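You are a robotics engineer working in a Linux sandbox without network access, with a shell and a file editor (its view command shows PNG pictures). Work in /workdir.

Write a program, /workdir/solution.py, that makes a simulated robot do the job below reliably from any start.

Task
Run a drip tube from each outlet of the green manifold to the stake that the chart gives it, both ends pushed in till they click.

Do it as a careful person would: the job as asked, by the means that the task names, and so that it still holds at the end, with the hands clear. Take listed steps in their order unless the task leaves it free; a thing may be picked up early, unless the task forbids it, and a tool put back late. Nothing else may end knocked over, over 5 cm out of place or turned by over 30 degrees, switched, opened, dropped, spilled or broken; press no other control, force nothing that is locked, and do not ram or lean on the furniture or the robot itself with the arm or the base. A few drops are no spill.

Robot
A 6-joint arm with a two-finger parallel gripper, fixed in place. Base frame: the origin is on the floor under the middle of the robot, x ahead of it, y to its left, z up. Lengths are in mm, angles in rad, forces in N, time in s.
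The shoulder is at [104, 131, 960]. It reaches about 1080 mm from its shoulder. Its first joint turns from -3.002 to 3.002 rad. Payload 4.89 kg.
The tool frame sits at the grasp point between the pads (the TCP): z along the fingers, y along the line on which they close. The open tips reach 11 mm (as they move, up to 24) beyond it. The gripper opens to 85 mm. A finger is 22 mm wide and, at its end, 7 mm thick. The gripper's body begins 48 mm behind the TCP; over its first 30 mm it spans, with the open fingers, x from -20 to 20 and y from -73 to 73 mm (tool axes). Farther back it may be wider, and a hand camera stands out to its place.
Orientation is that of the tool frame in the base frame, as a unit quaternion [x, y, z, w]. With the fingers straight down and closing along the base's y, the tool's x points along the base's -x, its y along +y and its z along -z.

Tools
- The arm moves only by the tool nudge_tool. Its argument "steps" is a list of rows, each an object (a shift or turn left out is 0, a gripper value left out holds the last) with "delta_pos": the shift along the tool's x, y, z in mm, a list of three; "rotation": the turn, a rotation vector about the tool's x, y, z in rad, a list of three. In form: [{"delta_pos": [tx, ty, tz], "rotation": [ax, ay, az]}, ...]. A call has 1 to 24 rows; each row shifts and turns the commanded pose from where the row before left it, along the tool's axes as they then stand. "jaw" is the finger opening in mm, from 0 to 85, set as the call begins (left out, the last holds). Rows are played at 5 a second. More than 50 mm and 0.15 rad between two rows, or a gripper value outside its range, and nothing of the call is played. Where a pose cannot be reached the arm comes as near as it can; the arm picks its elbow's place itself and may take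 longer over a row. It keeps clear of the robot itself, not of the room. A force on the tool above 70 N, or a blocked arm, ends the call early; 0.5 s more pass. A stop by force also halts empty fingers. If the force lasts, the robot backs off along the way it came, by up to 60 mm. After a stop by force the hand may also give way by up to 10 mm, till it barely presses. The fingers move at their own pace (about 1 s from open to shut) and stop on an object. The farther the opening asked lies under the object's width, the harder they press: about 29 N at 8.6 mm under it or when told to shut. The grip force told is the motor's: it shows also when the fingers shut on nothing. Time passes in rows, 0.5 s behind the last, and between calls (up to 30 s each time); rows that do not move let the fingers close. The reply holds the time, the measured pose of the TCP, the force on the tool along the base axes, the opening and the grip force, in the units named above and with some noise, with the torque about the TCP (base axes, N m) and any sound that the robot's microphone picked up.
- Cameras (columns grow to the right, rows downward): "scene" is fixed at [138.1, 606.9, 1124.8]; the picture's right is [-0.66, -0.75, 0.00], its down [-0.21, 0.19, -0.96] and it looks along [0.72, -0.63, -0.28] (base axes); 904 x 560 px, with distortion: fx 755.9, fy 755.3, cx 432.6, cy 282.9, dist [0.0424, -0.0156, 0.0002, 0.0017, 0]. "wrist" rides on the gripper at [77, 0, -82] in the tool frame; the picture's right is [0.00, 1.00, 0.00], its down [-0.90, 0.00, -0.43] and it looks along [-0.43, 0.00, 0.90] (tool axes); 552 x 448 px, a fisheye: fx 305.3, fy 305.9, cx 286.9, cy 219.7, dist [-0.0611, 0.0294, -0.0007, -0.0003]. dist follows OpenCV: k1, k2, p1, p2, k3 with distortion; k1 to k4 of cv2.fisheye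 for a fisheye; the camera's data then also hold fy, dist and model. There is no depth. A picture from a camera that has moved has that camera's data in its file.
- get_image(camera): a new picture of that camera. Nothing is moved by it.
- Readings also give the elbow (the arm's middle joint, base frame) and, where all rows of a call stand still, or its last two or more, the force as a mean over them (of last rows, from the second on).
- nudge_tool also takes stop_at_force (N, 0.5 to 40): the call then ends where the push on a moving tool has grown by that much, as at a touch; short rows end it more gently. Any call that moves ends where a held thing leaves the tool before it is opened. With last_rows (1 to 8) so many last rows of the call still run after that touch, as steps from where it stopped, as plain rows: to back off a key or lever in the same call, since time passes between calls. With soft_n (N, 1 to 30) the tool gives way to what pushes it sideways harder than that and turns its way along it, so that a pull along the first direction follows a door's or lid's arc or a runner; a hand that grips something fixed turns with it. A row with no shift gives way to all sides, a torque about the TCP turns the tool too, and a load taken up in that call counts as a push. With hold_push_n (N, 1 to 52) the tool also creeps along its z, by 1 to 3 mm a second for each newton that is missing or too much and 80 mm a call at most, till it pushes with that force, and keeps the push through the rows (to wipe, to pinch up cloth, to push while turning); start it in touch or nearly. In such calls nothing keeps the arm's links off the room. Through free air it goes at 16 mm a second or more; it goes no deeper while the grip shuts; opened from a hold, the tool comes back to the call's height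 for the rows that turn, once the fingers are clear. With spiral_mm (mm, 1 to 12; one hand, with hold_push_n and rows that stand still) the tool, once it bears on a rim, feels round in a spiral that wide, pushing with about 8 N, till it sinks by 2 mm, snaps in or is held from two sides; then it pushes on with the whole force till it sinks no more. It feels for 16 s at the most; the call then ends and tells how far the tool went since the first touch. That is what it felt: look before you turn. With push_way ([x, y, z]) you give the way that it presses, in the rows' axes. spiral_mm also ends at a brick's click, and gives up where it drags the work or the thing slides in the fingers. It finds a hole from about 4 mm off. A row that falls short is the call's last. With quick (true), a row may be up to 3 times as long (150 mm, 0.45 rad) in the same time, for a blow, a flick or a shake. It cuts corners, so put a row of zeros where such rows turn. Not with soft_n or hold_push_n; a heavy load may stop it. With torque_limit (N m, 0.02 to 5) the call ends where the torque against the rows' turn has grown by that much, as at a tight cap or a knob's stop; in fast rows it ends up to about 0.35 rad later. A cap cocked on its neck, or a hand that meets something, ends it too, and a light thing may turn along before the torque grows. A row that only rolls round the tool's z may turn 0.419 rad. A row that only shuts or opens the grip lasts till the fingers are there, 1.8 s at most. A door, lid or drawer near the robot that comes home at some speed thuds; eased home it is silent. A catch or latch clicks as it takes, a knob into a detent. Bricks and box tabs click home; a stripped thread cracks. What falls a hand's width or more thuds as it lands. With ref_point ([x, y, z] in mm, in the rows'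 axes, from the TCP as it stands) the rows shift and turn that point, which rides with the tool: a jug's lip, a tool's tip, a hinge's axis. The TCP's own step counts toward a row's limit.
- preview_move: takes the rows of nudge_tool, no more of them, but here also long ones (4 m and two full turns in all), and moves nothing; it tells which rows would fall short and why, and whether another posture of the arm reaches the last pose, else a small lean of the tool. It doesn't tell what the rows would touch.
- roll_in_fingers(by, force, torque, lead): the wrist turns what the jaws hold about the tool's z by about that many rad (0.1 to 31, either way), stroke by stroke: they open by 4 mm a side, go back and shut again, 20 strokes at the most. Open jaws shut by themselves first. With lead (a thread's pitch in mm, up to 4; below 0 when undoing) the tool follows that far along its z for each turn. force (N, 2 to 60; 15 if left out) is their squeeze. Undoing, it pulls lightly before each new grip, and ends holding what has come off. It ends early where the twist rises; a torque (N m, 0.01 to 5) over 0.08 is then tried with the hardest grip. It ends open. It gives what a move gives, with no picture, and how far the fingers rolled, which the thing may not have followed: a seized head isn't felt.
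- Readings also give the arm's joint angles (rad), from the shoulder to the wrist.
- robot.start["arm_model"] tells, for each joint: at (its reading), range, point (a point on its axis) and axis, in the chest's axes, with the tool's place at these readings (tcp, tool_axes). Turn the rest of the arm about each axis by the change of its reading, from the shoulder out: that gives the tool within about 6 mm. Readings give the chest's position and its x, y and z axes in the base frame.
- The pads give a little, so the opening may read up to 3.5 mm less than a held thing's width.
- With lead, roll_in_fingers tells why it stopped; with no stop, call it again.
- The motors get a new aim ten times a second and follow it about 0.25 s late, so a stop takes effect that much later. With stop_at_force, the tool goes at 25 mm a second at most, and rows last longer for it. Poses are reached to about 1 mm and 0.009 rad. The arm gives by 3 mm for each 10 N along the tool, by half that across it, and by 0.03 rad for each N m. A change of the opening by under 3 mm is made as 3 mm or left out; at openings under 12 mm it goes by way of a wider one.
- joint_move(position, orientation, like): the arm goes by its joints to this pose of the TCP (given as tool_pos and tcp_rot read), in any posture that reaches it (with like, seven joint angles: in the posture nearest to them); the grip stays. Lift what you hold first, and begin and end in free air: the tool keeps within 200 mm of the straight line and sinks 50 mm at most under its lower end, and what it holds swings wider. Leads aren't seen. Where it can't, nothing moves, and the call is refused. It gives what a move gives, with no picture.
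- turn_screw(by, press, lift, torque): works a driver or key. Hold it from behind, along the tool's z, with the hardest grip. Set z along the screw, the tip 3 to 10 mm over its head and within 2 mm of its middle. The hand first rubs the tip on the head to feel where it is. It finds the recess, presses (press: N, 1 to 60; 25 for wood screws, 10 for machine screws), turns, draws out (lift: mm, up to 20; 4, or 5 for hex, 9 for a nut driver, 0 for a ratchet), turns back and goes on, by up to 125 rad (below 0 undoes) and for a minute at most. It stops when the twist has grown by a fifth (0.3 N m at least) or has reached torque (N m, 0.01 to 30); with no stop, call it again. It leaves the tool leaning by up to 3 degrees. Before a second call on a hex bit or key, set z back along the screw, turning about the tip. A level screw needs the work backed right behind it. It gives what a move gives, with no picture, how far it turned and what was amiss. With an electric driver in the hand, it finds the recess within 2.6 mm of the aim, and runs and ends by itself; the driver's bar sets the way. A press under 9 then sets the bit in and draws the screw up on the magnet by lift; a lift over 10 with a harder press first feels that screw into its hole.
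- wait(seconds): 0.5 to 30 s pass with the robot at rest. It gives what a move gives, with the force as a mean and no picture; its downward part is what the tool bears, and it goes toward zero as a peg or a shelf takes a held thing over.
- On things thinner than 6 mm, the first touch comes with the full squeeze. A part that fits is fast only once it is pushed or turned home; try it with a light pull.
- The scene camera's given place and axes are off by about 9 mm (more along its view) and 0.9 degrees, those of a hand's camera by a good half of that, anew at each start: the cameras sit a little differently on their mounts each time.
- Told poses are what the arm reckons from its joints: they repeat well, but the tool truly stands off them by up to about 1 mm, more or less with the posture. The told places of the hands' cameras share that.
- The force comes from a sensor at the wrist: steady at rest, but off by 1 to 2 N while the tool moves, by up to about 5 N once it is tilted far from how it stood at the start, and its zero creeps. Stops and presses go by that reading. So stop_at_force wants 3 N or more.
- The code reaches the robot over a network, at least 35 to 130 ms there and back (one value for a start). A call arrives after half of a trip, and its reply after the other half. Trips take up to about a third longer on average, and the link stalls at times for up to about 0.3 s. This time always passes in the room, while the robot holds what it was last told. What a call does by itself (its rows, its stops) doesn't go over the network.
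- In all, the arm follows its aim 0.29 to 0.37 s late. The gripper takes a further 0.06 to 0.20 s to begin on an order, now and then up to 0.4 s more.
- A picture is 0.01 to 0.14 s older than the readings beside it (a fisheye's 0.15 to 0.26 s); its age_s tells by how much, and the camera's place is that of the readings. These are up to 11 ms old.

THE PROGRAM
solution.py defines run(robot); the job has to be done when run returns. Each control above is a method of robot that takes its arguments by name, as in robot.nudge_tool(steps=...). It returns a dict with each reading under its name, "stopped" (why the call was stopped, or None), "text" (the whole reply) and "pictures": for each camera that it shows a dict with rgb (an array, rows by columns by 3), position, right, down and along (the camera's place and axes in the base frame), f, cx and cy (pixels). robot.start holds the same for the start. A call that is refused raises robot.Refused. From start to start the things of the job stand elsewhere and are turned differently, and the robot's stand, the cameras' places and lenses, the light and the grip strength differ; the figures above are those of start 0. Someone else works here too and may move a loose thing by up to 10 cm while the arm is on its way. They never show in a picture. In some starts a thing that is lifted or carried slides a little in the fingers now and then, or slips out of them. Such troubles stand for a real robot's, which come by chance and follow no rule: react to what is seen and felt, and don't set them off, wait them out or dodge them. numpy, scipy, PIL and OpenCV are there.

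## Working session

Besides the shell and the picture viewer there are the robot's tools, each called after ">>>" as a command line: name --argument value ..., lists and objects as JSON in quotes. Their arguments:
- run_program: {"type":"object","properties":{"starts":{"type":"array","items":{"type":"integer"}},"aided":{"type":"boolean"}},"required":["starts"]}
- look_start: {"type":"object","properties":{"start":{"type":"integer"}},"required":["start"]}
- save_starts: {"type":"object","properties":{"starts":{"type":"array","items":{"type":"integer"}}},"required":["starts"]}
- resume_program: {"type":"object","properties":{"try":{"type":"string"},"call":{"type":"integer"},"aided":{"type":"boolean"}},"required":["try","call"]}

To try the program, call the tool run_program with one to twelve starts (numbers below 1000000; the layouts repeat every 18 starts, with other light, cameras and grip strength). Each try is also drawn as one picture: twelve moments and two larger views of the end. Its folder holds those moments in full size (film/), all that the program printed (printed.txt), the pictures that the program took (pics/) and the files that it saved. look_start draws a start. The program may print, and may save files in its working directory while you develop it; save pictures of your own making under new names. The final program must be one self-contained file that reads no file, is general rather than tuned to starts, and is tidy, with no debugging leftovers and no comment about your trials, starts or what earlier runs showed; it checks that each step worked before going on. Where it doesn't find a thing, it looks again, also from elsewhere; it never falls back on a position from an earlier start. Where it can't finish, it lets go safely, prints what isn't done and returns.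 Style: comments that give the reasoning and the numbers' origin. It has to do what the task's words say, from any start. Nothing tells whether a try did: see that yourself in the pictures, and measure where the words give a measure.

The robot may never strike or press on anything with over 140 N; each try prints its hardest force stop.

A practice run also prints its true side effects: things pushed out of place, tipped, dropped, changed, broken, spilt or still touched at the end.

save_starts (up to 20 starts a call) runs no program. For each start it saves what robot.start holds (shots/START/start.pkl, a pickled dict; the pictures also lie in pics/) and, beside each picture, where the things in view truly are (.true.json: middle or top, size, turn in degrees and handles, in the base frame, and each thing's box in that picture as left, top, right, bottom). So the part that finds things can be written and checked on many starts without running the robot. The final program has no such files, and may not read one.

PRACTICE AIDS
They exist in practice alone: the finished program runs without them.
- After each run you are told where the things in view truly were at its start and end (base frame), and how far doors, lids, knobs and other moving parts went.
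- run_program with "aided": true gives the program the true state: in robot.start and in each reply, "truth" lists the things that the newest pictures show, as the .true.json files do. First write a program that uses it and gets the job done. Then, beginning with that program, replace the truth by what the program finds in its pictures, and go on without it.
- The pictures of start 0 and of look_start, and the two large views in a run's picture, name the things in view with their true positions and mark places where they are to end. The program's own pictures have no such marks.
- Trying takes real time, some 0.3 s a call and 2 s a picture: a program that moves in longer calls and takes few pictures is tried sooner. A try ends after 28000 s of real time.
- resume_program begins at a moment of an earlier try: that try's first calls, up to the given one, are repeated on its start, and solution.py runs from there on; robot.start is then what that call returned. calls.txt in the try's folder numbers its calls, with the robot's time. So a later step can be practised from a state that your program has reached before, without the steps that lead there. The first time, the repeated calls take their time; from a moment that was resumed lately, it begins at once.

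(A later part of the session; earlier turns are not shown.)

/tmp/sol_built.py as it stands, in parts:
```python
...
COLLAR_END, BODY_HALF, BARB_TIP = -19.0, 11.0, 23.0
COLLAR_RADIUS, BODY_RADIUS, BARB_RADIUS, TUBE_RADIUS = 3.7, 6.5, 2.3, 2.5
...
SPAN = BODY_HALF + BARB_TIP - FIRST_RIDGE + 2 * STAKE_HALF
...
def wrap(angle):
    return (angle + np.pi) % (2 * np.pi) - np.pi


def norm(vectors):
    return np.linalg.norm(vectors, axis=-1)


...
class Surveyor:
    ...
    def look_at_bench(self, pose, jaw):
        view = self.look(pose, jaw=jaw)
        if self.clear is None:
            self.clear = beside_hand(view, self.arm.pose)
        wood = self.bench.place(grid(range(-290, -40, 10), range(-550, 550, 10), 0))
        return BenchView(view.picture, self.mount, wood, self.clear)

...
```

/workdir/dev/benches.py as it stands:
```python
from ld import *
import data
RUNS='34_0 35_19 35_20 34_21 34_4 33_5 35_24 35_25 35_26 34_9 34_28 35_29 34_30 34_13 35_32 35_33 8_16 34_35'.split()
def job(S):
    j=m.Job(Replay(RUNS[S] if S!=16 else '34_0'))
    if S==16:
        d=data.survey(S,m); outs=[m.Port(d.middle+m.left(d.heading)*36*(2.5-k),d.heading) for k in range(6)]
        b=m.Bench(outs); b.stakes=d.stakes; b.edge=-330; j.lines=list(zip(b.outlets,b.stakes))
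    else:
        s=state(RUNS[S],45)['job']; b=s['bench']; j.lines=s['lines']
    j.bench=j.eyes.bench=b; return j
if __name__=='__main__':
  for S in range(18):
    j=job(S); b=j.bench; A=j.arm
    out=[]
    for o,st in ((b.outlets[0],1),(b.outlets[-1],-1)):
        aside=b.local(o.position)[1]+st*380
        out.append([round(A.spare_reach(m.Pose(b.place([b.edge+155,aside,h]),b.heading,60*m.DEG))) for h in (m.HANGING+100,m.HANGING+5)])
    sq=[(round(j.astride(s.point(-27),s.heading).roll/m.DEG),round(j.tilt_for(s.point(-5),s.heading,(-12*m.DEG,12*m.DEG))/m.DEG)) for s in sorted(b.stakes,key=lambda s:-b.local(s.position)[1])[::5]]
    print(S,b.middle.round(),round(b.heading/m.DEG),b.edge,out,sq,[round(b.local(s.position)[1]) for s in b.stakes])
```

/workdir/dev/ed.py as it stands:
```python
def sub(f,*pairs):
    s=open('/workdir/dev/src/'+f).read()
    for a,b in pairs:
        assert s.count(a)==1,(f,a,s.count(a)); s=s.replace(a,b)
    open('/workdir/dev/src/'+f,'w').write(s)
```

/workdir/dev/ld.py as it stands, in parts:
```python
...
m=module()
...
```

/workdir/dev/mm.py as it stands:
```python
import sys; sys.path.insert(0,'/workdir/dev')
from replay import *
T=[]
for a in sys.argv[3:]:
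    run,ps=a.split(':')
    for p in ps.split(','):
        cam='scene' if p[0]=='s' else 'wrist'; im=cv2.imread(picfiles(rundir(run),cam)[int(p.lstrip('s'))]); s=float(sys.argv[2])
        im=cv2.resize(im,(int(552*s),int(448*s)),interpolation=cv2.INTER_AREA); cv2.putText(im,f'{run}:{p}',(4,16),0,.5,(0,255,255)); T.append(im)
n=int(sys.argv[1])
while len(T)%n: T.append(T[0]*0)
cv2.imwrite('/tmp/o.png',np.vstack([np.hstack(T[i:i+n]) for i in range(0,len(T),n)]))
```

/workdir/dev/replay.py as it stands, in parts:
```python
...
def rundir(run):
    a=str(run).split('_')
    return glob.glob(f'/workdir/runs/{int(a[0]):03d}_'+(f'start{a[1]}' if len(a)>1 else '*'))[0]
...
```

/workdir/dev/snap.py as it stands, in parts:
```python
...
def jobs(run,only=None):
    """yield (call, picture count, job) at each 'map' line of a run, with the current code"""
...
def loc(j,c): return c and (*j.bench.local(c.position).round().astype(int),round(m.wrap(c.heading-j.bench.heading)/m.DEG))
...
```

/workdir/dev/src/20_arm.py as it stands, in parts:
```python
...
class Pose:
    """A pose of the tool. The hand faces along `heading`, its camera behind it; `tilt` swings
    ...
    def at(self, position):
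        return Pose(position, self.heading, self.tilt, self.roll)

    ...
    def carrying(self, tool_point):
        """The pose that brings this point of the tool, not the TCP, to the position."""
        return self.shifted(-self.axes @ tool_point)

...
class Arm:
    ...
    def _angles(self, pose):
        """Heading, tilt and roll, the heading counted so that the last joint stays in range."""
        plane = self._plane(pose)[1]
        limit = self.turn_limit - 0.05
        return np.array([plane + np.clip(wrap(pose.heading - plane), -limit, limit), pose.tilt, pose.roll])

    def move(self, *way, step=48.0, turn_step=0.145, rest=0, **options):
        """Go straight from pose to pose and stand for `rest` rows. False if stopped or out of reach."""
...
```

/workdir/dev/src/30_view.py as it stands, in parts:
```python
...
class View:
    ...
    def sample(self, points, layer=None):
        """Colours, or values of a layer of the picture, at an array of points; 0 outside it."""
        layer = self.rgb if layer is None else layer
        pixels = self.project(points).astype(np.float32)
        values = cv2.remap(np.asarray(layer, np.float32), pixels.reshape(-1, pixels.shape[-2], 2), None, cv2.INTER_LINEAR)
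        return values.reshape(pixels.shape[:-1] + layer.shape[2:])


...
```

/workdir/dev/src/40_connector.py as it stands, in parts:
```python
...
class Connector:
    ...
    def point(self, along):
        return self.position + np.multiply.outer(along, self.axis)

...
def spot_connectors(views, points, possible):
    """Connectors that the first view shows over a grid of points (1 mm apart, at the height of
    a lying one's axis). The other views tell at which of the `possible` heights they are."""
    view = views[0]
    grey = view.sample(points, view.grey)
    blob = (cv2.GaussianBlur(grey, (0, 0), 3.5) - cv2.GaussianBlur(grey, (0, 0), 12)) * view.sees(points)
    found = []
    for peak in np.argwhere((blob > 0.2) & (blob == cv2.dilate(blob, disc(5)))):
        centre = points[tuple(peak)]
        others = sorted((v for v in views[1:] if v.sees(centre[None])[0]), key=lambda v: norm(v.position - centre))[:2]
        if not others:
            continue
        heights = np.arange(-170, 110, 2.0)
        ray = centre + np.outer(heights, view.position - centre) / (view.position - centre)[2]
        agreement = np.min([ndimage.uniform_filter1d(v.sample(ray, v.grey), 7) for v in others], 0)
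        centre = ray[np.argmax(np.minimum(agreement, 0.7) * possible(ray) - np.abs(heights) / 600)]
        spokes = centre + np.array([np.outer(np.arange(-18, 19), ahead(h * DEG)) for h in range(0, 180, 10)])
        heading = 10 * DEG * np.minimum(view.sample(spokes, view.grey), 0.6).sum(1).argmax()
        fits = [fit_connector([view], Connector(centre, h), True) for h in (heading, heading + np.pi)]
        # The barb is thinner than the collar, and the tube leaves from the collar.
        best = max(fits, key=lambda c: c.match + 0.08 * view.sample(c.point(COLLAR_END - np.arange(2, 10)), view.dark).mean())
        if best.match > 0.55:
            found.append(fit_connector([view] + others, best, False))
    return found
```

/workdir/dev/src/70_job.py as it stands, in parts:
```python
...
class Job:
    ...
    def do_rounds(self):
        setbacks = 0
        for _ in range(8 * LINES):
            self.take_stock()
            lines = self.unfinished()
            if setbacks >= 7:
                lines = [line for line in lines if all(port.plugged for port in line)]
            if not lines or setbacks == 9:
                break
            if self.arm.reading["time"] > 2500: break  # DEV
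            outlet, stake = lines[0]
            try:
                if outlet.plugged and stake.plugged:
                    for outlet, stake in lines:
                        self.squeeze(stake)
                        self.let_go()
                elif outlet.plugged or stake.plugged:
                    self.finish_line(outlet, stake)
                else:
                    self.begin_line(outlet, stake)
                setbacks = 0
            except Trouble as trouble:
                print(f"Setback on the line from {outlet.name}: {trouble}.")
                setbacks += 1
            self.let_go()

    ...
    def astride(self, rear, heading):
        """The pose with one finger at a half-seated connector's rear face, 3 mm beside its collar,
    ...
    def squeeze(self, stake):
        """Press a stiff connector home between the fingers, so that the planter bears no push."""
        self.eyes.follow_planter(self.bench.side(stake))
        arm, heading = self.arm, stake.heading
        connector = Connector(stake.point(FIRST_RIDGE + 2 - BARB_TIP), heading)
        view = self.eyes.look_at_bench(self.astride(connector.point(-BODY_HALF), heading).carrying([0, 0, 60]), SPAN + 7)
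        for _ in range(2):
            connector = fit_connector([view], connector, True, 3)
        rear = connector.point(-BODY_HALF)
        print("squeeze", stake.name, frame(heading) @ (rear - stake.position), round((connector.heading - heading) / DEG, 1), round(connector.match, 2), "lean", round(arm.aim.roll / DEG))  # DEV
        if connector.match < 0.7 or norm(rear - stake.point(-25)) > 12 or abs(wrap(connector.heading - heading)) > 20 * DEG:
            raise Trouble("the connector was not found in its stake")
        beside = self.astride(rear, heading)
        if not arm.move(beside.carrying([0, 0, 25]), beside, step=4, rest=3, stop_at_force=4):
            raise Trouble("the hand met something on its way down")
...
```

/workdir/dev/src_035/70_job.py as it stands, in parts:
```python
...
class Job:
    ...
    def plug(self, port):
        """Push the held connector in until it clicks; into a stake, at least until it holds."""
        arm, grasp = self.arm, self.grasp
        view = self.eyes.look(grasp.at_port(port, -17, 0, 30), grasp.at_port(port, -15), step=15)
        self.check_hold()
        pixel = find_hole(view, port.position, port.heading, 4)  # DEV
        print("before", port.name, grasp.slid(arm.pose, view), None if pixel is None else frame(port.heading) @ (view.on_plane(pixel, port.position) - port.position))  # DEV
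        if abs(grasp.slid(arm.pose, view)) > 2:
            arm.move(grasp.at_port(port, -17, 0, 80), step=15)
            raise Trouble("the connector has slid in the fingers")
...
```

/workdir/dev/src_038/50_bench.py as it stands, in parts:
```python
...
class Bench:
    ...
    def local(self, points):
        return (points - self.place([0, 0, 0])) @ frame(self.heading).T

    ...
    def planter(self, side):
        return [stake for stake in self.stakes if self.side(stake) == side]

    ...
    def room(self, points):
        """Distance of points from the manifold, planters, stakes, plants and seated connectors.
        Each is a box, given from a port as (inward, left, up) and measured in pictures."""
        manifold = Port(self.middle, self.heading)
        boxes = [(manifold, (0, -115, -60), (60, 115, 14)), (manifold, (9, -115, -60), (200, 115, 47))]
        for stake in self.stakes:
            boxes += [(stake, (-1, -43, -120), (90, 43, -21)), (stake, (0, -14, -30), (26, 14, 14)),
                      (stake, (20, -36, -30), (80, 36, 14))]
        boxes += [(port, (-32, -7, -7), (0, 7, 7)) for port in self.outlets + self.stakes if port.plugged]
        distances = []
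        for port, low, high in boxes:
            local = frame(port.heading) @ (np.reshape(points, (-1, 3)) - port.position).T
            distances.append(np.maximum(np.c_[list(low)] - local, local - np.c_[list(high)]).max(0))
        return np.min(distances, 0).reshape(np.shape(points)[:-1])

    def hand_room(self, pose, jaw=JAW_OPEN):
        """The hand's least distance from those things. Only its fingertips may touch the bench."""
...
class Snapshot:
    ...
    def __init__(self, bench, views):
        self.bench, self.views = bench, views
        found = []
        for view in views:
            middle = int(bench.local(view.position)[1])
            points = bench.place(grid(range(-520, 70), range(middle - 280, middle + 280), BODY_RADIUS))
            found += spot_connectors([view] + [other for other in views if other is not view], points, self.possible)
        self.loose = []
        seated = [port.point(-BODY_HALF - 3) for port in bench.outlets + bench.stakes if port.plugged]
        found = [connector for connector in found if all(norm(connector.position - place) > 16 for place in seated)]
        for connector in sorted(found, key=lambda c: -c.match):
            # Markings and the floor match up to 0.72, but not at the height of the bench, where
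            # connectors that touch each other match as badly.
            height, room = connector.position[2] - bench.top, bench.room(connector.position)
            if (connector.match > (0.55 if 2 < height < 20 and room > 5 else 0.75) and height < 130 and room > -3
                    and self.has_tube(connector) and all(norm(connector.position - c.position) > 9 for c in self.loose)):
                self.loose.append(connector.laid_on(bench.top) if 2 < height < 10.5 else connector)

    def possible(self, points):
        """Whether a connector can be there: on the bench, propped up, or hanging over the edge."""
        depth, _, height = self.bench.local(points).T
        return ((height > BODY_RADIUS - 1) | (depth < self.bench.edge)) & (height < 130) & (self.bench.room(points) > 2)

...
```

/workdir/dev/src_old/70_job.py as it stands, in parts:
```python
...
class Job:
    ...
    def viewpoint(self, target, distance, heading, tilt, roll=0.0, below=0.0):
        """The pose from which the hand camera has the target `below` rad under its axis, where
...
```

View /workdir/runs/038_start47/film.png

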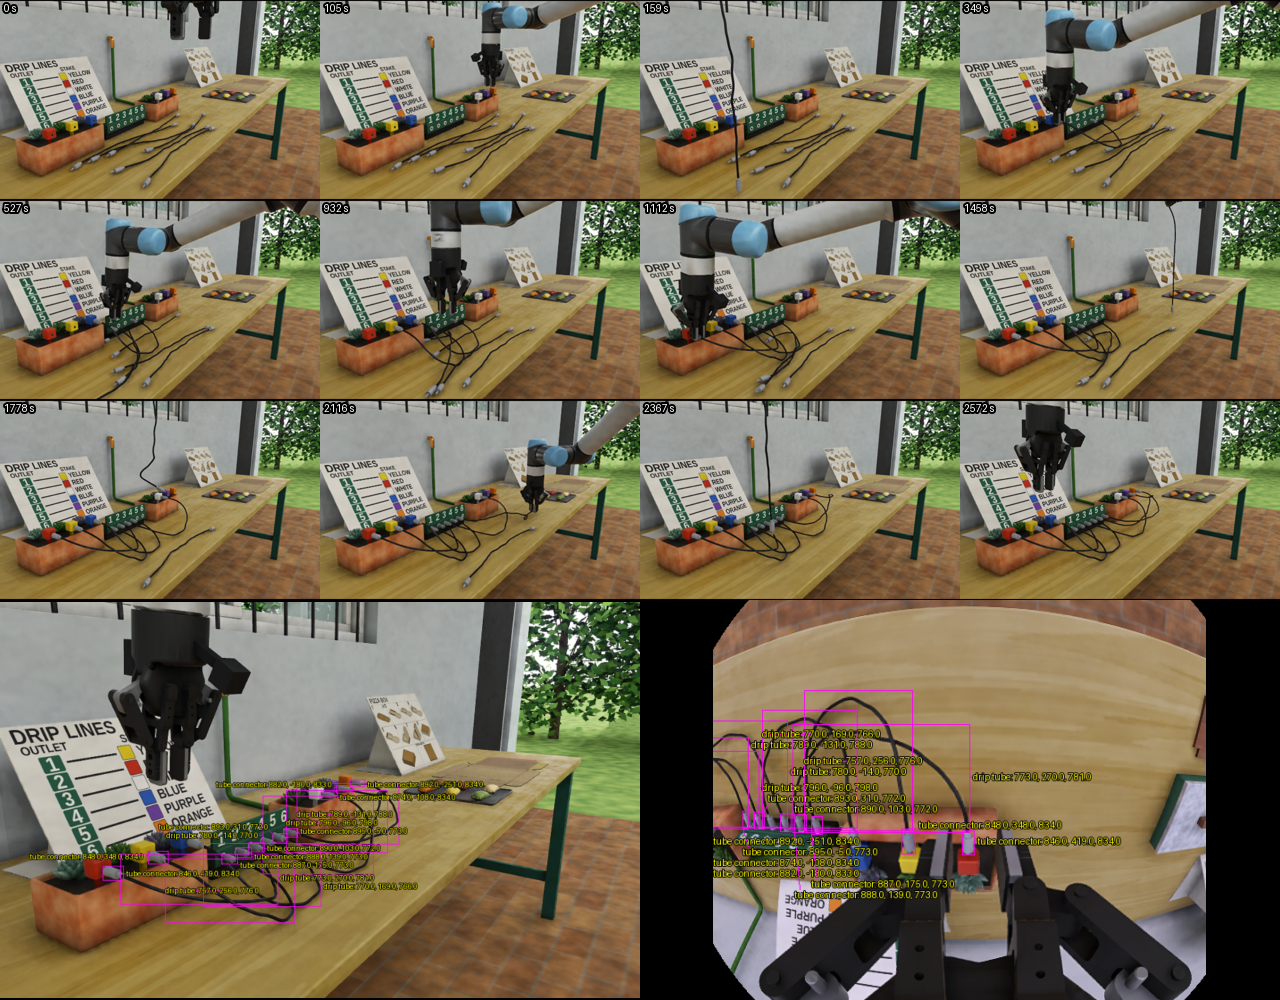

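```bash
cd /workdir/dev; sed -n '73,93p' ../runs/038_start47/out.txt | cut -c1-300; python3 mm.py 3 1 38_47:100,101,102,105,106,188
```

```text
[c446 p104 1158s] map  [(-190, -142, 6, -94, 0.96), (-235, 311, 6, 103, 0.96), (-216, 275, 11, 79, 0.95), (-269, 254, 6, 103, 0.95), (-255, -198, 6, -106, 0.94), (-62, 68, 6, 96, 0.92), (-53, 319, 128, 18, 0.91), (-137, 17, 15, -36, 0.75), (-70, 237, 6, -164, 0.64), (-113, 4, 19, -31, 0.57), (-97, -
[c446 p104 1158s] A [-137.   17.   15.] [-53. 319. 128.] 135 12 wait 0 [0, 3, 3, 3]
[c450 p106 1184s] inspect [-137.92   19.77   16.27] -1.9 0.58 [-1.09  2.61  1.63]
[c457 p107 1198s] take False 3.6 [ 0.59 -0.   -1.34] tilt 4 roll 0 collar None
[c457 p107 1198s] Setback on the line from outlet 3: the fingers did not get hold of one thing alone.
[c470 p112 1218s] map  [(-190, -141, 6, -94, 0.96), (-216, 275, 12, 80, 0.95), (-269, 254, 6, 103, 0.95), (-235, 311, 11, 104, 0.95), (-254, -198, 6, -106, 0.95), (-62, 68, 6, 95, 0.91), (-50, 324, 120, 17, 0.9), (-491, 204, -274, -137, 0.76), (-133, 114, 6, -48, 0.71), (-144, 23, 18, 144, 0.63), (-
[c470 p112 1218s] A [-144.   23.   18.] [-50. 324. 120.] 385 0 wait 0 [0, 3, 3, 3]
[c474 p114 1248s] inspect [-141.46   22.85   15.33] -24.7 0.6 [ 2.29 -0.24 -2.85]
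[c481 p115 1263s] take False 0.0 [-1.49  0.   -1.59] tilt 4 roll 0 collar None
[c481 p115 1263s] Setback on the line from outlet 3: the fingers did not get hold of one thing alone.
[c495 p120 1286s] map  [(-190, -141, 6, -94, 0.96), (-235, 311, 6, 104, 0.96), (-269, 254, 6, 103, 0.95), (-214, 270, 6, 81, 0.95), (-255, -197, 6, -106, 0.94), (-60, 63, 6, 101, 0.93), (-50, 324, 121, 18, 0.9), (-134, 113, 6, -49, 0.74), (-72, 237, 6, -164, 0.68), (1, 135, 6, 7, 0.64), (-92, -6, 18
[c495 p120 1286s] A [-92.  -6.  18.] [-50. 324. 121.] 244 28 wait 0 [0, 3, 3, 3]
[c499 p122 1313s] inspect [-90.55  -9.97  26.44] 14.7 0.56 [ 1.89 -3.95  8.74]
[c506 p123 1325s] take False 3.6 [ 0.48 -0.   -1.84] tilt 4 roll 0 collar -12.5
[c506 p123 1325s] Setback on the line from outlet 3: the fingers did not get hold of one thing alone.
[c519 p128 1345s] map  [(-191, -141, 6, -95, 0.96), (-269, 254, 6, 103, 0.95), (-214, 268, 6, 83, 0.95), (-235, 311, 6, 104, 0.95), (-255, -197, 6, -106, 0.94), (-59, 63, 6, 101, 0.92), (-52, 319, 127, 19, 0.91), (-72, 236, 6, -163, 0.66)]
[c519 p128 1345s] A [-52. 319. 127.] None 774 0 wait 0 [0, 3, 3, 3]
[c523 p130 1368s] inspect [-41.43 335.22 103.04] -17.9 0.89 [ 10.32  16.44 -23.99]
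[c523 p130 1368s] Setback on the line from outlet 3: the connector is no longer where it was seen.
[c533 p135 1382s] map  [(-190, -141, 6, -94, 0.96), (-213, 268, 6, 84, 0.96), (-235, 311, 6, 104, 0.95), (-269, 254, 6, 103, 0.95), (-255, -197, 6, -106, 0.94), (-59, 64, 6, 100, 0.92), (-49, 325, 119, 18, 0.89), (-497, 211, -287, -136, 0.75), (-135, 114, 6, -49, 0.73), (-73, 236, 6, -164, 0.65)]
[c533 p135 1382s] A [-190. -141.    6.] [-235.  311.    6.] 794 0 wait 3 [0, 3, 3, 3]
```

View /tmp/o.png

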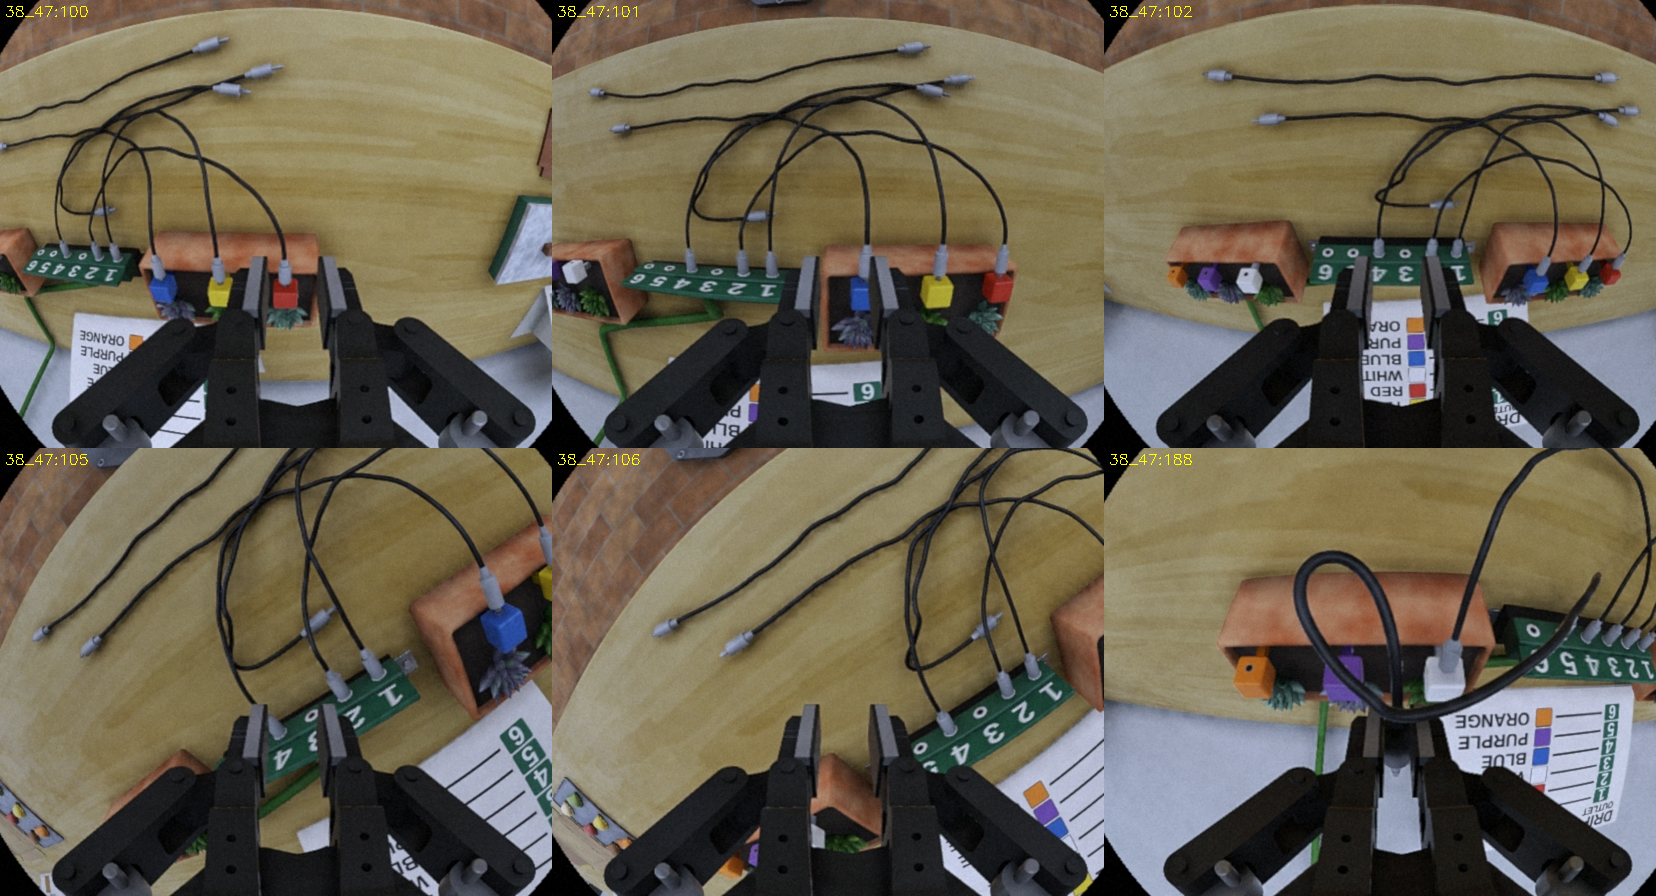

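```bash
cd /workdir/dev; python3 - <<'EOF'
from ed import sub
sub('40_connector.py',('''    grey = view.sample(points, view.grey)
    blob''','''    # In bluish light, black tubes show in the grey layer too.
    grey = view.sample(points, view.grey * (1 - view.dark))
    blob'''))
sub('50_bench.py',('''        found = []
        for view in views:''','''        seated = np.reshape([port.point(-BODY_HALF - 3) for port in bench.outlets + bench.stakes if port.plugged], (-1, 3))
        found = []
        for view in views:'''),
('''            found += spot_connectors([view] + [other for other in views if other is not view], points, self.possible)
        self.loose = []
        seated = [port.point(-BODY_HALF - 3) for port in bench.outlets + bench.stakes if port.plugged]
        found = [connector for connector in found if all(norm(connector.position - place) > 16 for place in seated)]
''','''            for connector in spot_connectors([view] + [other for other in views if other is not view], points, self.possible):
                # What lines up with a seated connector is that one.
                sight = connector.position - view.position
                if all(norm(np.cross(seated - view.position, sight)) > 14 * norm(sight)):
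                    found.append(connector)
        self.loose = []
'''))
sub('70_job.py',('> 2500: break','> 3000: break'))
EOF
python3 build.py; cat > t_count.py <<'EOF'
from snap import *
for run in sys.argv[1:]:
    L=[l for l in open(rundir(run)+'/out.txt') if '] map' in l]; out=[]
    for k,(c,p,j) in enumerate(jobs(run,lambda k,c,j:k<15)):
        old=eval(L[k][L[k].index('[',3):]); want=12-sum(q.plugged for q in j.bench.outlets+j.bench.stakes); n=len(j.snapshot.loose)
        out.append(f'{want}:{len(old)-want:+d}/{n-want:+d}')
        if n!=want: print('  ',run,c,p,[(*loc(j,x),round(x.match,2)) for x in j.snapshot.loose if x.match<.88],'gone',[o for o in old if all(m.norm(j.bench.local(x.position)-o[:3])>8 for x in j.snapshot.loose)])
    print(run,' '.join(out),flush=True)
EOF
time (echo 38_47 38_22 38_23 38_24 | xargs -n1 -P2 python3 t_count.py | sed 's/np\.[a-z]*64//g; s/(\(-\?[0-9.]*\))/\1/g' | cut -c1-260)
```

```text
   38_22 467 114 [(-1, 64, 30, -162, 0.78)] gone []
   38_22 664 156 [(-27, -234, 6, -176, 0.64)] gone []
38_22 12:+0/+0 11:+0/+0 10:+0/+0 10:+0/+0 9:+0/+0 8:+0/+0 7:+0/+0 6:+0/+0 5:+0/+0 4:+1/+1 3:+0/+0 2:+0/+0 1:+1/+0 0:+0/+1 0:+0/+0
   38_47 261 64 [(-8, 123, 6, 106, 0.84)] gone [(-89, 125, 6, -82, 0.71), (-171, 154, 19, -54, 0.7)]
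   38_47 347 83 [(-2, 124, 6, 69, 0.82), (-232, 311, 6, 106, 0.77)] gone [(-70, 241, 6, -170, 0.63), (-167, 133, 13, -42, 0.61)]
   38_47 394 93 [(-76, 237, 6, -167, 0.63)] gone [(-138, 18, 13, 141, 0.71), (-201, 195, 11, -86, 0.64)]
   38_47 470 112 [(-501, 216, -294, -136, 0.75)] gone [(-50, 324, 120, 17, 0.9), (-491, 204, -274, -137, 0.76), (-133, 114, 6, -48, 0.71), (-144, 23, 18, 144, 0.63), (-71, 237, 6, -167, 0.62), (-59, -2, 6, 44, 0.57), (-8, 137, 6, 179, 0.55)]
   38_47 533 135 [(-497, 211, -287, -136, 0.75), (-73, 237, 6, 19, 0.64)] gone [(-49, 325, 119, 18, 0.89), (-135, 114, 6, -49, 0.73)]
   38_47 654 156 [(-467, 178, -230, -124, 0.77)] gone [(-71, 236, 6, -164, 0.71), (-128, 257, 6, -97, 0.65), (-138, 46, 16, -57, 0.64), (-68, 386, 6, 48, 0.6), (-130, 102, 17, 153, 0.56)]
38_47 12:+2/+0 11:+2/+0 10:+3/+0 9:+4/+0 8:+3/+1 8:+4/+0 8:+1/-1 7:+3/+1 6:+5/+0 6:+7/+1 6:+6/+0 6:+2/+0 6:+4/+2 5:+3/+0 4:+5/+1
   38_23 45 22 [(25, 121, 6, 58, 0.56)] gone []
   38_23 145 43 [(30, 122, 6, 78, 0.65)] gone []
   38_23 389 95 [(-170, 160, 6, 66, 0.86)] gone []
   38_23 748 166 [(-8, -279, 115, -4, 0.87)] gone [(-55, -173, 117, 23, 0.83)]
38_23 12:+0/+1 11:+1/+0 10:+0/+1 9:+0/+0 8:+0/+0 7:+0/+0 6:+0/+0 5:+1/+1 5:+0/+0 4:+0/+0 4:+0/+0 3:+0/+0 2:+0/+0 1:+0/+0 0:+1/+1
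   38_24 474 119 [(26, 121, 6, -163, 0.59)] gone []
   38_24 678 161 [] gone []
38_24 12:+0/+0 11:+0/+0 10:+0/+0 9:+0/+0 8:+0/+0 8:+0/+0 7:+0/+0 6:+0/+0 6:+0/+0 6:+0/+0 5:+0/+1 4:+0/+0 3:+0/+0 2:+0/+0 1:+1/+1
real	4m7.159s
user	7m3.000s
sys	0m2.789s
```

```bash
cd /workdir/dev; python3 - <<'EOF'
from ed import sub
sub('50_bench.py',('''        boxes = [(manifold, (0, -115, -60), (60, 115, 14)), (manifold, (9, -115, -60), (200, 115, 47))]''',
'''        boxes = [(manifold, (0, -115, -60), (60, 115, 14)), (manifold, (9, -115, -60), (200, 115, 47)),
                 (manifold, (0, -132, -60), (40, 132, -34))]'''),
('''        return ((height > BODY_RADIUS - 1) | (depth < self.bench.edge)) & (height < 130) & (self.bench.room(points) > 2)''',
'''        hanging = (depth < self.bench.edge) & (depth > self.bench.edge - 120)
        return ((height > BODY_RADIUS - 1) | hanging) & (height < 130) & (self.bench.room(points) > 2)'''))
EOF
python3 build.py; python3 - <<'EOF'
from benches import *
D=m.DEG
for S in (0,4,5,6,7,13):
    j=job(S); b=j.bench; A=j.arm
    print(S,[(round(j.astride(s.point(-27),s.heading).roll/D),round(m.wrap(j.astride(s.point(-27),s.heading).heading-b.heading)/D)) for s in sorted(b.stakes,key=lambda s:-b.local(s.position)[1])])
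    for side in (1,-1):
      for s in b.planter(side):
        mid=np.mean([x.position for x in b.planter(side)],0); a=j.eyes.viewpoint(mid,250,b.heading,25*D,below=15*D); g=j.astride(s.point(-27),s.heading).carrying([0,0,60])
        P=[m.Pose(a.position+t*(g.position-a.position),*(A._angles(a)+t*(A._angles(g)-A._angles(a)))) for t in np.linspace(0,1,20)]
        print('   ',round(min(map(A.spare_reach,P))),round(min(b.hand_room(p,62) for p in P)),round(b.local(a.position)[2]),end='')
    print()
EOF
sed -n '/    def plug/,/    def astride/p' src/70_job.py | grep -v DEV | head -32
```

```text
0 [(14, -97), (8, -97), (8, -97), (-8, 83), (-8, 83), (-8, 83)]
    8 38 264    8 35 264    29 38 264    78 38 264    70 38 264    58 38 264
4 [(15, -91), (9, -91), (8, -91), (-8, 90), (-8, 90), (-8, 90)]
    5 38 264    8 36 264    19 38 264    60 38 264    48 38 264    31 38 264
5 [(20, -84), (13, -84), (9, -84), (-8, 91), (-8, 91), (-8, 91)]
    -2 36 264    4 31 264    -2 38 264    111 38 264    102 38 264    89 38 264
6 [(8, -90), (8, -90), (8, -90), (-8, 92), (-8, 92), (-8, 92)]
    342 38 264    351 38 264    323 38 264    108 38 264    82 38 264    45 38 264
7 [(13, -95), (8, -95), (8, -95), (-8, 93), (-8, 93), (-8, 93)]
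    18 38 264    10 36 264    42 38 264    119 38 264    107 38 264    91 38 264
13 [(8, -96), (8, -96), (8, -96), (-8, 85), (-8, 85), (-8, 85)]
    128 38 264    97 38 264    153 38 264    192 38 264    183 38 264    169 38 264
    def plug(self, port):
        """Push the held connector into an outlet until it clicks, or into a stake until it holds."""
        arm, grasp, is_stake = self.arm, self.grasp, port in self.bench.stakes
        view = self.eyes.look(grasp.at_port(port, -17, 0, 30), grasp.at_port(port, -15), step=15)
        self.check_hold()
        if abs(grasp.slid(arm.pose, view)) > 2:
            arm.move(grasp.at_port(port, -17, 0, 80), step=15)
            raise Trouble("the connector has slid in the fingers")
        push, slid = Push(arm, self.bench, grasp, port), 0.0
        arm.move(grasp.at_port(port, -3), step=4)
        for _ in range(3):
            if is_stake:
                push.past_first_ridge(slid)
                # A planter that has slid holds less and less, so its free stakes are spared a second try.
                others = [stake for stake in self.bench.planter(self.bench.side(port)) if stake is not port]
                if all(s.plugged for s in others) or all(s.clicked for s in others if s.plugged):
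                    push.creep_home(slid)
            else:
                push.home()
            view = self.eyes.look(push.eased())
            slid = grasp.slid(arm.pose, view)
            holds = push.depth - max(0, slid - 0.5) > FIRST_RIDGE + 0.5
            if push.clicked or (holds and is_stake):
                port.plugged, port.clicked = True, push.clicked
                self.grasp, self.spot, self.attempts = None, None, []
                return
            if push.depth - slid < 2:
                break
            # In a hard push the fingers creep forward on the connector until they meet the port's face.
            if holds and slid > 1.5:
                push.aim[0] -= slid
                arm.grip(JAW_OPEN - 3)
```

```bash
cd /workdir/dev; python3 - <<'EOF'
from ed import sub
sub('70_job.py',('''        view = self.eyes.look_at_bench(self.astride(connector.point(-BODY_HALF), heading).carrying([0, 0, 60]), SPAN + 7)
''','''        above = self.astride(connector.point(-BODY_HALF), heading).carrying([0, 0, 60])
        arm.move(above.at(arm.aim.position))
        view = self.eyes.look_at_bench(above, SPAN + 7)
'''),('''"""Push the held connector into an outlet until it clicks, or into a stake until it holds."""''','''"""Push the held connector in until it clicks; into a stake, at least until it holds."""'''))
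EOF
python3 build.py
```

```text
(no output)
```

>>> run_program --starts '[18,19,20,23,24,47,50,2]'

```text
start 18: the program ran to its end; ended at 1809 s after 735 calls; force stops 0; side effects: none; picture: runs/039_start18/film.png
truly, at the start (base frame, mm): drip tube middle [715.0, -48.0, 739.0]; tube connector middle [724.0, 183.0, 743.0], turned 11.0 degrees; tube connector middle [702.0, -278.0, 743.0], turned -179.0 degrees; drip tube middle [693.0, 64.0, 739.0]; tube connector middle [706.0, 291.0, 743.0], turned -167.0 degrees; tube connector middle [634.0, -157.0, 743.0], turned -18.0 degrees; drip tube middle [807.0, 3.0, 743.0]; tube connector middle [787.0, 232.0, 743.0], turned -166.0 degrees; tube connector middle [833.0, -226.0, 743.0], turned -3.0 degrees; drip tube middle [881.0, 227.0, 739.0]; tube connector middle [775.0, 420.0, 743.0], turned -145.0 degrees; tube connector middle [890.0, 5.0, 743.0], turned -7.0 degrees; drip tube middle [794.0, 95.0, 739.0]; tube connector middle [768.0, 325.0, 743.0], turned 21.0 degrees; tube connector middle [803.0, -135.0, 743.0], turned 119.0 degrees; drip tube middle [849.0, 76.0, 739.0]
truly, at the end (base frame, mm): drip tube middle [790.0, -111.0, 779.0]; tube connector middle [887.0, -222.0, 838.0], turned 81.0 degrees; tube connector middle [905.0, -11.0, 776.0], turned 178.0 degrees; drip tube middle [789.0, -161.0, 787.0]; tube connector middle [905.0, -47.0, 776.0], turned 85.0 degrees; tube connector middle [881.0, -294.0, 838.0], turned -98.0 degrees; drip tube middle [826.0, 247.0, 793.0]; tube connector middle [938.0, 381.0, 838.0], turned -97.0 degrees; tube connector middle [901.0, 97.0, 776.0], turned 92.0 degrees; drip tube middle [794.0, -55.0, 773.0]; tube connector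 middle [901.0, 61.0, 776.0], turned 95.0 degrees; tube connector middle [894.0, -151.0, 838.0], turned -105.0 degrees; drip tube middle [806.0, 231.0, 779.0]; tube connector middle [899.0, 133.0, 776.0], turned 45.0 degrees; tube connector middle [930.0, 310.0, 838.0], turned 90.0 degrees; drip tube middle [810.0, 143.0, 773.0]

start 19: the program ran to its end; ended at 2367 s after 888 calls; force stops 0; side effects: none; picture: runs/039_start19/film.png
truly, at the start (base frame, mm): drip tube middle [589.0, 97.0, 735.0]; tube connector middle [649.0, 301.0, 739.0], turned -38.0 degrees; tube connector middle [648.0, -115.0, 739.0], turned -146.0 degrees; drip tube middle [782.0, 197.0, 735.0]; tube connector middle [701.0, 413.0, 738.0], turned 99.0 degrees; tube connector middle [862.0, -20.0, 738.0], turned -176.0 degrees; drip tube middle [709.0, 58.0, 735.0]; tube connector middle [668.0, 283.0, 738.0], turned 0.0 degrees; tube connector middle [736.0, -169.0, 738.0], turned -168.0 degrees; drip tube middle [764.0, 89.0, 735.0]; tube connector middle [710.0, 312.0, 738.0], turned 47.0 degrees; tube connector middle [781.0, -140.0, 738.0], turned 103.0 degrees; drip tube middle [796.0, -19.0, 735.0]; tube connector middle [778.0, 212.0, 744.0], turned 81.0 degrees; tube connector middle [814.0, -249.0, 738.0], turned 77.0 degrees; drip tube middle [783.0, 65.0, 741.0]
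truly, at the end (base frame, mm): drip tube middle [788.0, -140.0, 787.0]; tube connector middle [891.0, -7.0, 772.0], turned -81.0 degrees; tube connector middle [892.0, -261.0, 834.0], turned -83.0 degrees; drip tube middle [778.0, -92.0, 775.0]; tube connector middle [886.0, 29.0, 772.0], turned 0.0 degrees; tube connector middle [879.0, -190.0, 834.0], turned -80.0 degrees; drip tube middle [773.0, 275.0, 785.0]; tube connector middle [861.0, 427.0, 834.0], turned -80.0 degrees; tube connector middle [875.0, 137.0, 772.0], turned -88.0 degrees; drip tube middle [763.0, 255.0, 772.0]; tube connector middle [873.0, 356.0, 834.0], turned -79.0 degrees; tube connector middle [870.0, 172.0, 772.0], turned -117.0 degrees; drip tube middle [774.0, -25.0, 767.0]; tube connector middle [867.0, -120.0, 834.0], turned 97.0 degrees; tube connector middle [878.0, 101.0, 772.0], turned -90.0 degrees; drip tube middle [782.0, 173.0, 770.0]

start 20: the program ran to its end; ended at 3016 s after 1139 calls; force stops 0; side effects: none; picture: runs/039_start20/film.png
truly, at the start (base frame, mm): drip tube middle [644.0, -141.0, 735.0]; tube connector middle [626.0, 87.0, 737.0], turned -172.0 degrees; tube connector middle [675.0, -370.0, 737.0], turned 3.0 degrees; drip tube middle [631.0, -57.0, 734.0]; tube connector middle [572.0, 162.0, 737.0], turned -168.0 degrees; tube connector middle [619.0, -283.0, 737.0], turned 143.0 degrees; drip tube middle [728.0, -147.0, 735.0]; tube connector middle [669.0, 72.0, 737.0], turned -141.0 degrees; tube connector middle [720.0, -372.0, 737.0], turned -14.0 degrees; drip tube middle [715.0, 21.0, 734.0]; tube connector middle [721.0, 252.0, 737.0], turned 33.0 degrees; tube connector middle [710.0, -210.0, 737.0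], turned 80.0 degrees; drip tube middle [741.0, -35.0, 736.0]; tube connector middle [768.0, 193.0, 737.0], turned 172.0 degrees; tube connector middle [765.0, -259.0, 737.0], turned 16.0 degrees; drip tube middle [761.0, 50.0, 735.0]
truly, at the end (base frame, mm): drip tube middle [741.0, -211.0, 771.0]; tube connector middle [850.0, -304.0, 832.0], turned 97.0 degrees; tube connector middle [839.0, -94.0, 770.0], turned 89.0 degrees; drip tube middle [754.0, -263.0, 784.0]; tube connector middle [872.0, -373.0, 832.0], turned 104.0 degrees; tube connector middle [836.0, -130.0, 770.0], turned 146.0 degrees; drip tube middle [747.0, 156.0, 782.0]; tube connector middle [842.0, 295.0, 832.0], turned -81.0 degrees; tube connector middle [846.0, 14.0, 770.0], turned 116.0 degrees; drip tube middle [734.0, 140.0, 778.0]; tube connector middle [845.0, 224.0, 832.0], turned -80.0 degrees; tube connector middle [848.0, 50.0, 770.0], turned 89.0 degrees; drip tube middle [739.0, -139.0, 765.0]; tube connector middle [830.0, -235.0, 832.0], turned 73.0 degrees; tube connector middle [844.0, -22.0, 770.0], turned 95.0 degrees; drip tube middle [741.0, 54.0, 766.0]

start 23: the program ran to its end; ended at 2015 s after 838 calls; force stops 0; side effects: none; picture: runs/039_start23/film.png
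truly, at the start (base frame, mm): drip tube middle [711.0, 41.0, 743.0]; tube connector middle [739.0, 269.0, 746.0], turned 150.0 degrees; tube connector middle [654.0, -182.0, 747.0], turned 145.0 degrees; drip tube middle [841.0, 226.0, 746.0]; tube connector middle [788.0, 451.0, 746.0], turned 14.0 degrees; tube connector middle [855.0, 5.0, 747.0], turned 165.0 degrees; drip tube middle [689.0, 33.0, 746.0]; tube connector middle [763.0, 234.0, 747.0], turned -67.0 degrees; tube connector middle [681.0, -189.0, 747.0], turned -145.0 degrees; drip tube middle [782.0, 121.0, 743.0]; tube connector middle [745.0, 341.0, 746.0], turned -166.0 degrees; tube connector middle [746.0, -104.0, 747.0], turned 27.0 degrees; drip tube middle [852.0, 54.0, 745.0]; tube connector middle [939.0, 264.0, 746.0], turned -29.0 degrees; tube connector middle [819.0, -171.0, 747.0], turned 178.0 degrees; drip tube middle [841.0, 112.0, 745.0]
truly, at the end (base frame, mm): drip tube middle [773.0, -95.0, 781.0]; tube connector middle [894.0, 11.0, 780.0], turned -83.0 degrees; tube connector middle [857.0, -214.0, 842.0], turned -91.0 degrees; drip tube middle [780.0, -28.0, 774.0]; tube connector middle [900.0, 83.0, 780.0], turned -94.0 degrees; tube connector middle [855.0, -142.0, 842.0], turned -89.0 degrees; drip tube middle [777.0, -150.0, 800.0]; tube connector middle [859.0, -286.0, 842.0], turned -88.0 degrees; tube connector middle [890.0, -24.0, 780.0], turned 83.0 degrees; drip tube middle [822.0, 258.0, 781.0]; tube connector middle [906.0, 155.0, 780.0], turned 80.0 degrees; tube connector middle [954.0, 332.0, 842.0], turned 95.0 degrees; drip tube middle [835.0, 273.0, 792.0]; tube connector middle [955.0, 404.0, 842.0], turned -104.0 degrees; tube connector middle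 [903.0, 119.0, 780.0], turned 88.0 degrees; drip tube middle [825.0, 171.0, 778.0]

start 24: the program ran to its end; ended at 3051 s after 1135 calls; force stops 0; side effects: none; picture: runs/039_start24/film.png
truly, at the start (base frame, mm): drip tube middle [430.0, -355.0, 746.0]; tube connector middle [359.0, -145.0, 749.0], turned -149.0 degrees; tube connector middle [393.0, -568.0, 749.0], turned -36.0 degrees; drip tube middle [460.0, -358.0, 746.0]; tube connector middle [459.0, -128.0, 749.0], turned 63.0 degrees; tube connector middle [430.0, -586.0, 749.0], turned 66.0 degrees; drip tube middle [527.0, -433.0, 747.0]; tube connector middle [541.0, -205.0, 749.0], turned 37.0 degrees; tube connector middle [513.0, -645.0, 751.0], turned -35.0 degrees; drip tube middle [515.0, -235.0, 747.0]; tube connector middle [564.0, -11.0, 749.0], turned 168.0 degrees; tube connector middle [481.0, -461.0, 749.0], turned -1.0 degrees; drip tube middle [523.0, -343.0, 747.0]; tube connector middle [517.0, -112.0, 749.0], turned 3.0 degrees; tube connector middle [550.0, -572.0, 749.0], turned -117.0 degrees; drip tube middle [578.0, -270.0, 746.0]
truly, at the end (base frame, mm): drip tube middle [526.0, -525.0, 779.0]; tube connector middle [637.0, -610.0, 844.0], turned 93.0 degrees; tube connector middle [621.0, -406.0, 782.0], turned 101.0 degrees; drip tube middle [521.0, -158.0, 791.0]; tube connector middle [616.0, -15.0, 844.0], turned -72.0 degrees; tube connector middle [617.0, -298.0, 782.0], turned 124.0 degrees; drip tube middle [513.0, -169.0, 780.0]; tube connector middle [615.0, -262.0, 783.0], turned -87.0 degrees; tube connector middle [619.0, -87.0, 844.0], turned 105.0 degrees; drip tube middle [538.0, -585.0, 767.0]; tube connector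 middle [619.0, -767.0, 749.0], turned 47.0 degrees; tube connector middle [623.0, -442.0, 783.0], turned -89.0 degrees; drip tube middle [520.0, -252.0, 779.0]; tube connector middle [624.0, -158.0, 844.0], turned -83.0 degrees; tube connector middle [620.0, -370.0, 783.0], turned -91.0 degrees; drip tube middle [522.0, -448.0, 776.0]

start 47: the program ran to its end; ended at 2115 s after 846 calls; force stops 0; side effects: none; picture: runs/039_start47/film.png
truly, at the start (base frame, mm): drip tube middle [661.0, 103.0, 736.0]; tube connector middle [620.0, 329.0, 739.0], turned -169.0 degrees; tube connector middle [655.0, -126.0, 739.0], turned 1.0 degrees; drip tube middle [699.0, 98.0, 736.0]; tube connector middle [719.0, 327.0, 739.0], turned 8.0 degrees; tube connector middle [678.0, -131.0, 739.0], turned 26.0 degrees; drip tube middle [729.0, -48.0, 736.0]; tube connector middle [731.0, 181.0, 739.0], turned -10.0 degrees; tube connector middle [768.0, -274.0, 739.0], turned -168.0 degrees; drip tube middle [770.0, 102.0, 738.0]; tube connector middle [818.0, 325.0, 740.0], turned -112.0 degrees; tube connector middle [738.0, -121.0, 739.0], turned 20.0 degrees; drip tube middle [828.0, 38.0, 736.0]; tube connector middle [805.0, 268.0, 739.0], turned 49.0 degrees; tube connector middle [855.0, -191.0, 739.0], turned 115.0 degrees; drip tube middle [830.0, 153.0, 737.0]
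truly, at the end (base frame, mm): drip tube middle [785.0, -85.0, 776.0]; tube connector middle [893.0, 31.0, 773.0], turned 82.0 degrees; tube connector middle [888.0, -183.0, 834.0], turned -86.0 degrees; drip tube middle [795.0, -137.0, 789.0]; tube connector middle [901.0, -254.0, 835.0], turned 100.0 degrees; tube connector middle [894.0, -5.0, 773.0], turned -95.0 degrees; drip tube middle [760.0, 261.0, 782.0]; tube connector middle [853.0, 357.0, 835.0], turned -96.0 degrees; tube connector middle [887.0, 175.0, 773.0], turned -86.0 degrees; drip tube middle [781.0, 284.0, 789.0]; tube connector middle [862.0, 428.0, 835.0], turned -96.0 degrees; tube connector middle [889.0, 139.0, 773.0], turned 116.0 degrees; drip tube middle [784.0, -23.0, 768.0]; tube connector middle [890.0, 103.0, 773.0], turned -113.0 degrees; tube connector middle [874.0, -113.0, 834.0], turned 121.0 degrees; drip tube middle [771.0, 176.0, 765.0]

start 50: the program ran to its end; ended at 2959 s after 1065 calls; force stops 0; side effects: none; picture: runs/039_start50/film.png
truly, at the start (base frame, mm): drip tube middle [675.0, -57.0, 734.0]; tube connector middle [669.0, 167.0, 737.0], turned 17.0 degrees; tube connector middle [612.0, -276.0, 737.0], turned 157.0 degrees; drip tube middle [733.0, -8.0, 734.0]; tube connector middle [741.0, 223.0, 737.0], turned 18.0 degrees; tube connector middle [700.0, -236.0, 737.0], turned 163.0 degrees; drip tube middle [745.0, -221.0, 735.0]; tube connector middle [761.0, 9.0, 737.0], turned -40.0 degrees; tube connector middle [728.0, -452.0, 737.0], turned 172.0 degrees; drip tube middle [782.0, -58.0, 735.0]; tube connector middle [808.0, 171.0, 737.0], turned 167.0 degrees; tube connector middle [777.0, -288.0, 737.0],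 turned 2.0 degrees; drip tube middle [757.0, -122.0, 734.0]; tube connector middle [825.0, 97.0, 737.0], turned 144.0 degrees; tube connector middle [703.0, -343.0, 737.0], turned 166.0 degrees; drip tube middle [838.0, -70.0, 734.0]
truly, at the end (base frame, mm): drip tube middle [674.0, -56.0, 734.0]; tube connector middle [648.0, 158.0, 737.0], turned 34.0 degrees; tube connector middle [613.0, -275.0, 737.0], turned 158.0 degrees; drip tube middle [691.0, -5.0, 738.0]; tube connector middle [641.0, 217.0, 737.0], turned 24.0 degrees; tube connector middle [688.0, -235.0, 737.0], turned 177.0 degrees; drip tube middle [735.0, -221.0, 734.0]; tube connector middle [711.0, 8.0, 739.0], turned 15.0 degrees; tube connector middle [727.0, -451.0, 737.0], turned 174.0 degrees; drip tube middle [735.0, 9.0, 746.0]; tube connector middle [632.0, 206.0, 741.0], turned -29.0 degrees; tube connector middle [888.0, -122.0, 770.0], turned 90.0 degrees; drip tube middle [722.0, 103.0, 751.0]; tube connector middle [635.0, 304.0, 737.0], turned 1.0 degrees; tube connector middle [897.0, -14.0, 770.0], turned -115.0 degrees; drip tube middle [838.0, -70.0, 734.0]

start 2: the program ran to its end; ended at 2799 s after 980 calls; force stops 0; side effects: none; picture: runs/039_start2/film.png
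truly, at the start (base frame, mm): drip tube middle [643.0, -141.0, 735.0]; tube connector middle [624.0, 87.0, 737.0], turned -172.0 degrees; tube connector middle [675.0, -370.0, 737.0], turned 2.0 degrees; drip tube middle [631.0, -57.0, 734.0]; tube connector middle [574.0, 162.0, 737.0], turned -170.0 degrees; tube connector middle [619.0, -283.0, 737.0], turned 147.0 degrees; drip tube middle [729.0, -147.0, 735.0]; tube connector middle [668.0, 73.0, 737.0], turned -141.0 degrees; tube connector middle [738.0, -374.0, 737.0], turned -4.0 degrees; drip tube middle [715.0, 21.0, 734.0]; tube connector middle [721.0, 252.0, 737.0], turned 35.0 degrees; tube connector middle [710.0, -210.0, 737.0], turned 82.0 degrees; drip tube middle [741.0, -35.0, 736.0]; tube connector middle [768.0, 193.0, 737.0], turned 172.0 degrees; tube connector middle [761.0, -261.0, 737.0], turned 13.0 degrees; drip tube middle [761.0, 50.0, 735.0]
truly, at the end (base frame, mm): drip tube middle [717.0, -204.0, 773.0]; tube connector middle [802.0, -315.0, 832.0], turned 97.0 degrees; tube connector middle [838.0, -94.0, 770.0], turned 90.0 degrees; drip tube middle [723.0, -255.0, 787.0]; tube connector middle [812.0, -386.0, 833.0], turned 98.0 degrees; tube connector middle [836.0, -130.0, 770.0], turned -97.0 degrees; drip tube middle [721.0, -134.0, 765.0]; tube connector middle [792.0, -243.0, 832.0], turned 95.0 degrees; tube connector middle [844.0, -22.0, 770.0], turned 94.0 degrees; drip tube middle [737.0, 142.0, 777.0]; tube connector middle [850.0, 225.0, 832.0], turned -87.0 degrees; tube connector middle [848.0, 50.0, 770.0], turned 89.0 degrees; drip tube middle [752.0, 158.0, 782.0]; tube connector middle [851.0, 297.0, 833.0], turned 90.0 degrees; tube connector middle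 [846.0, 14.0, 770.0], turned 86.0 degrees; drip tube middle [741.0, 56.0, 766.0]
```

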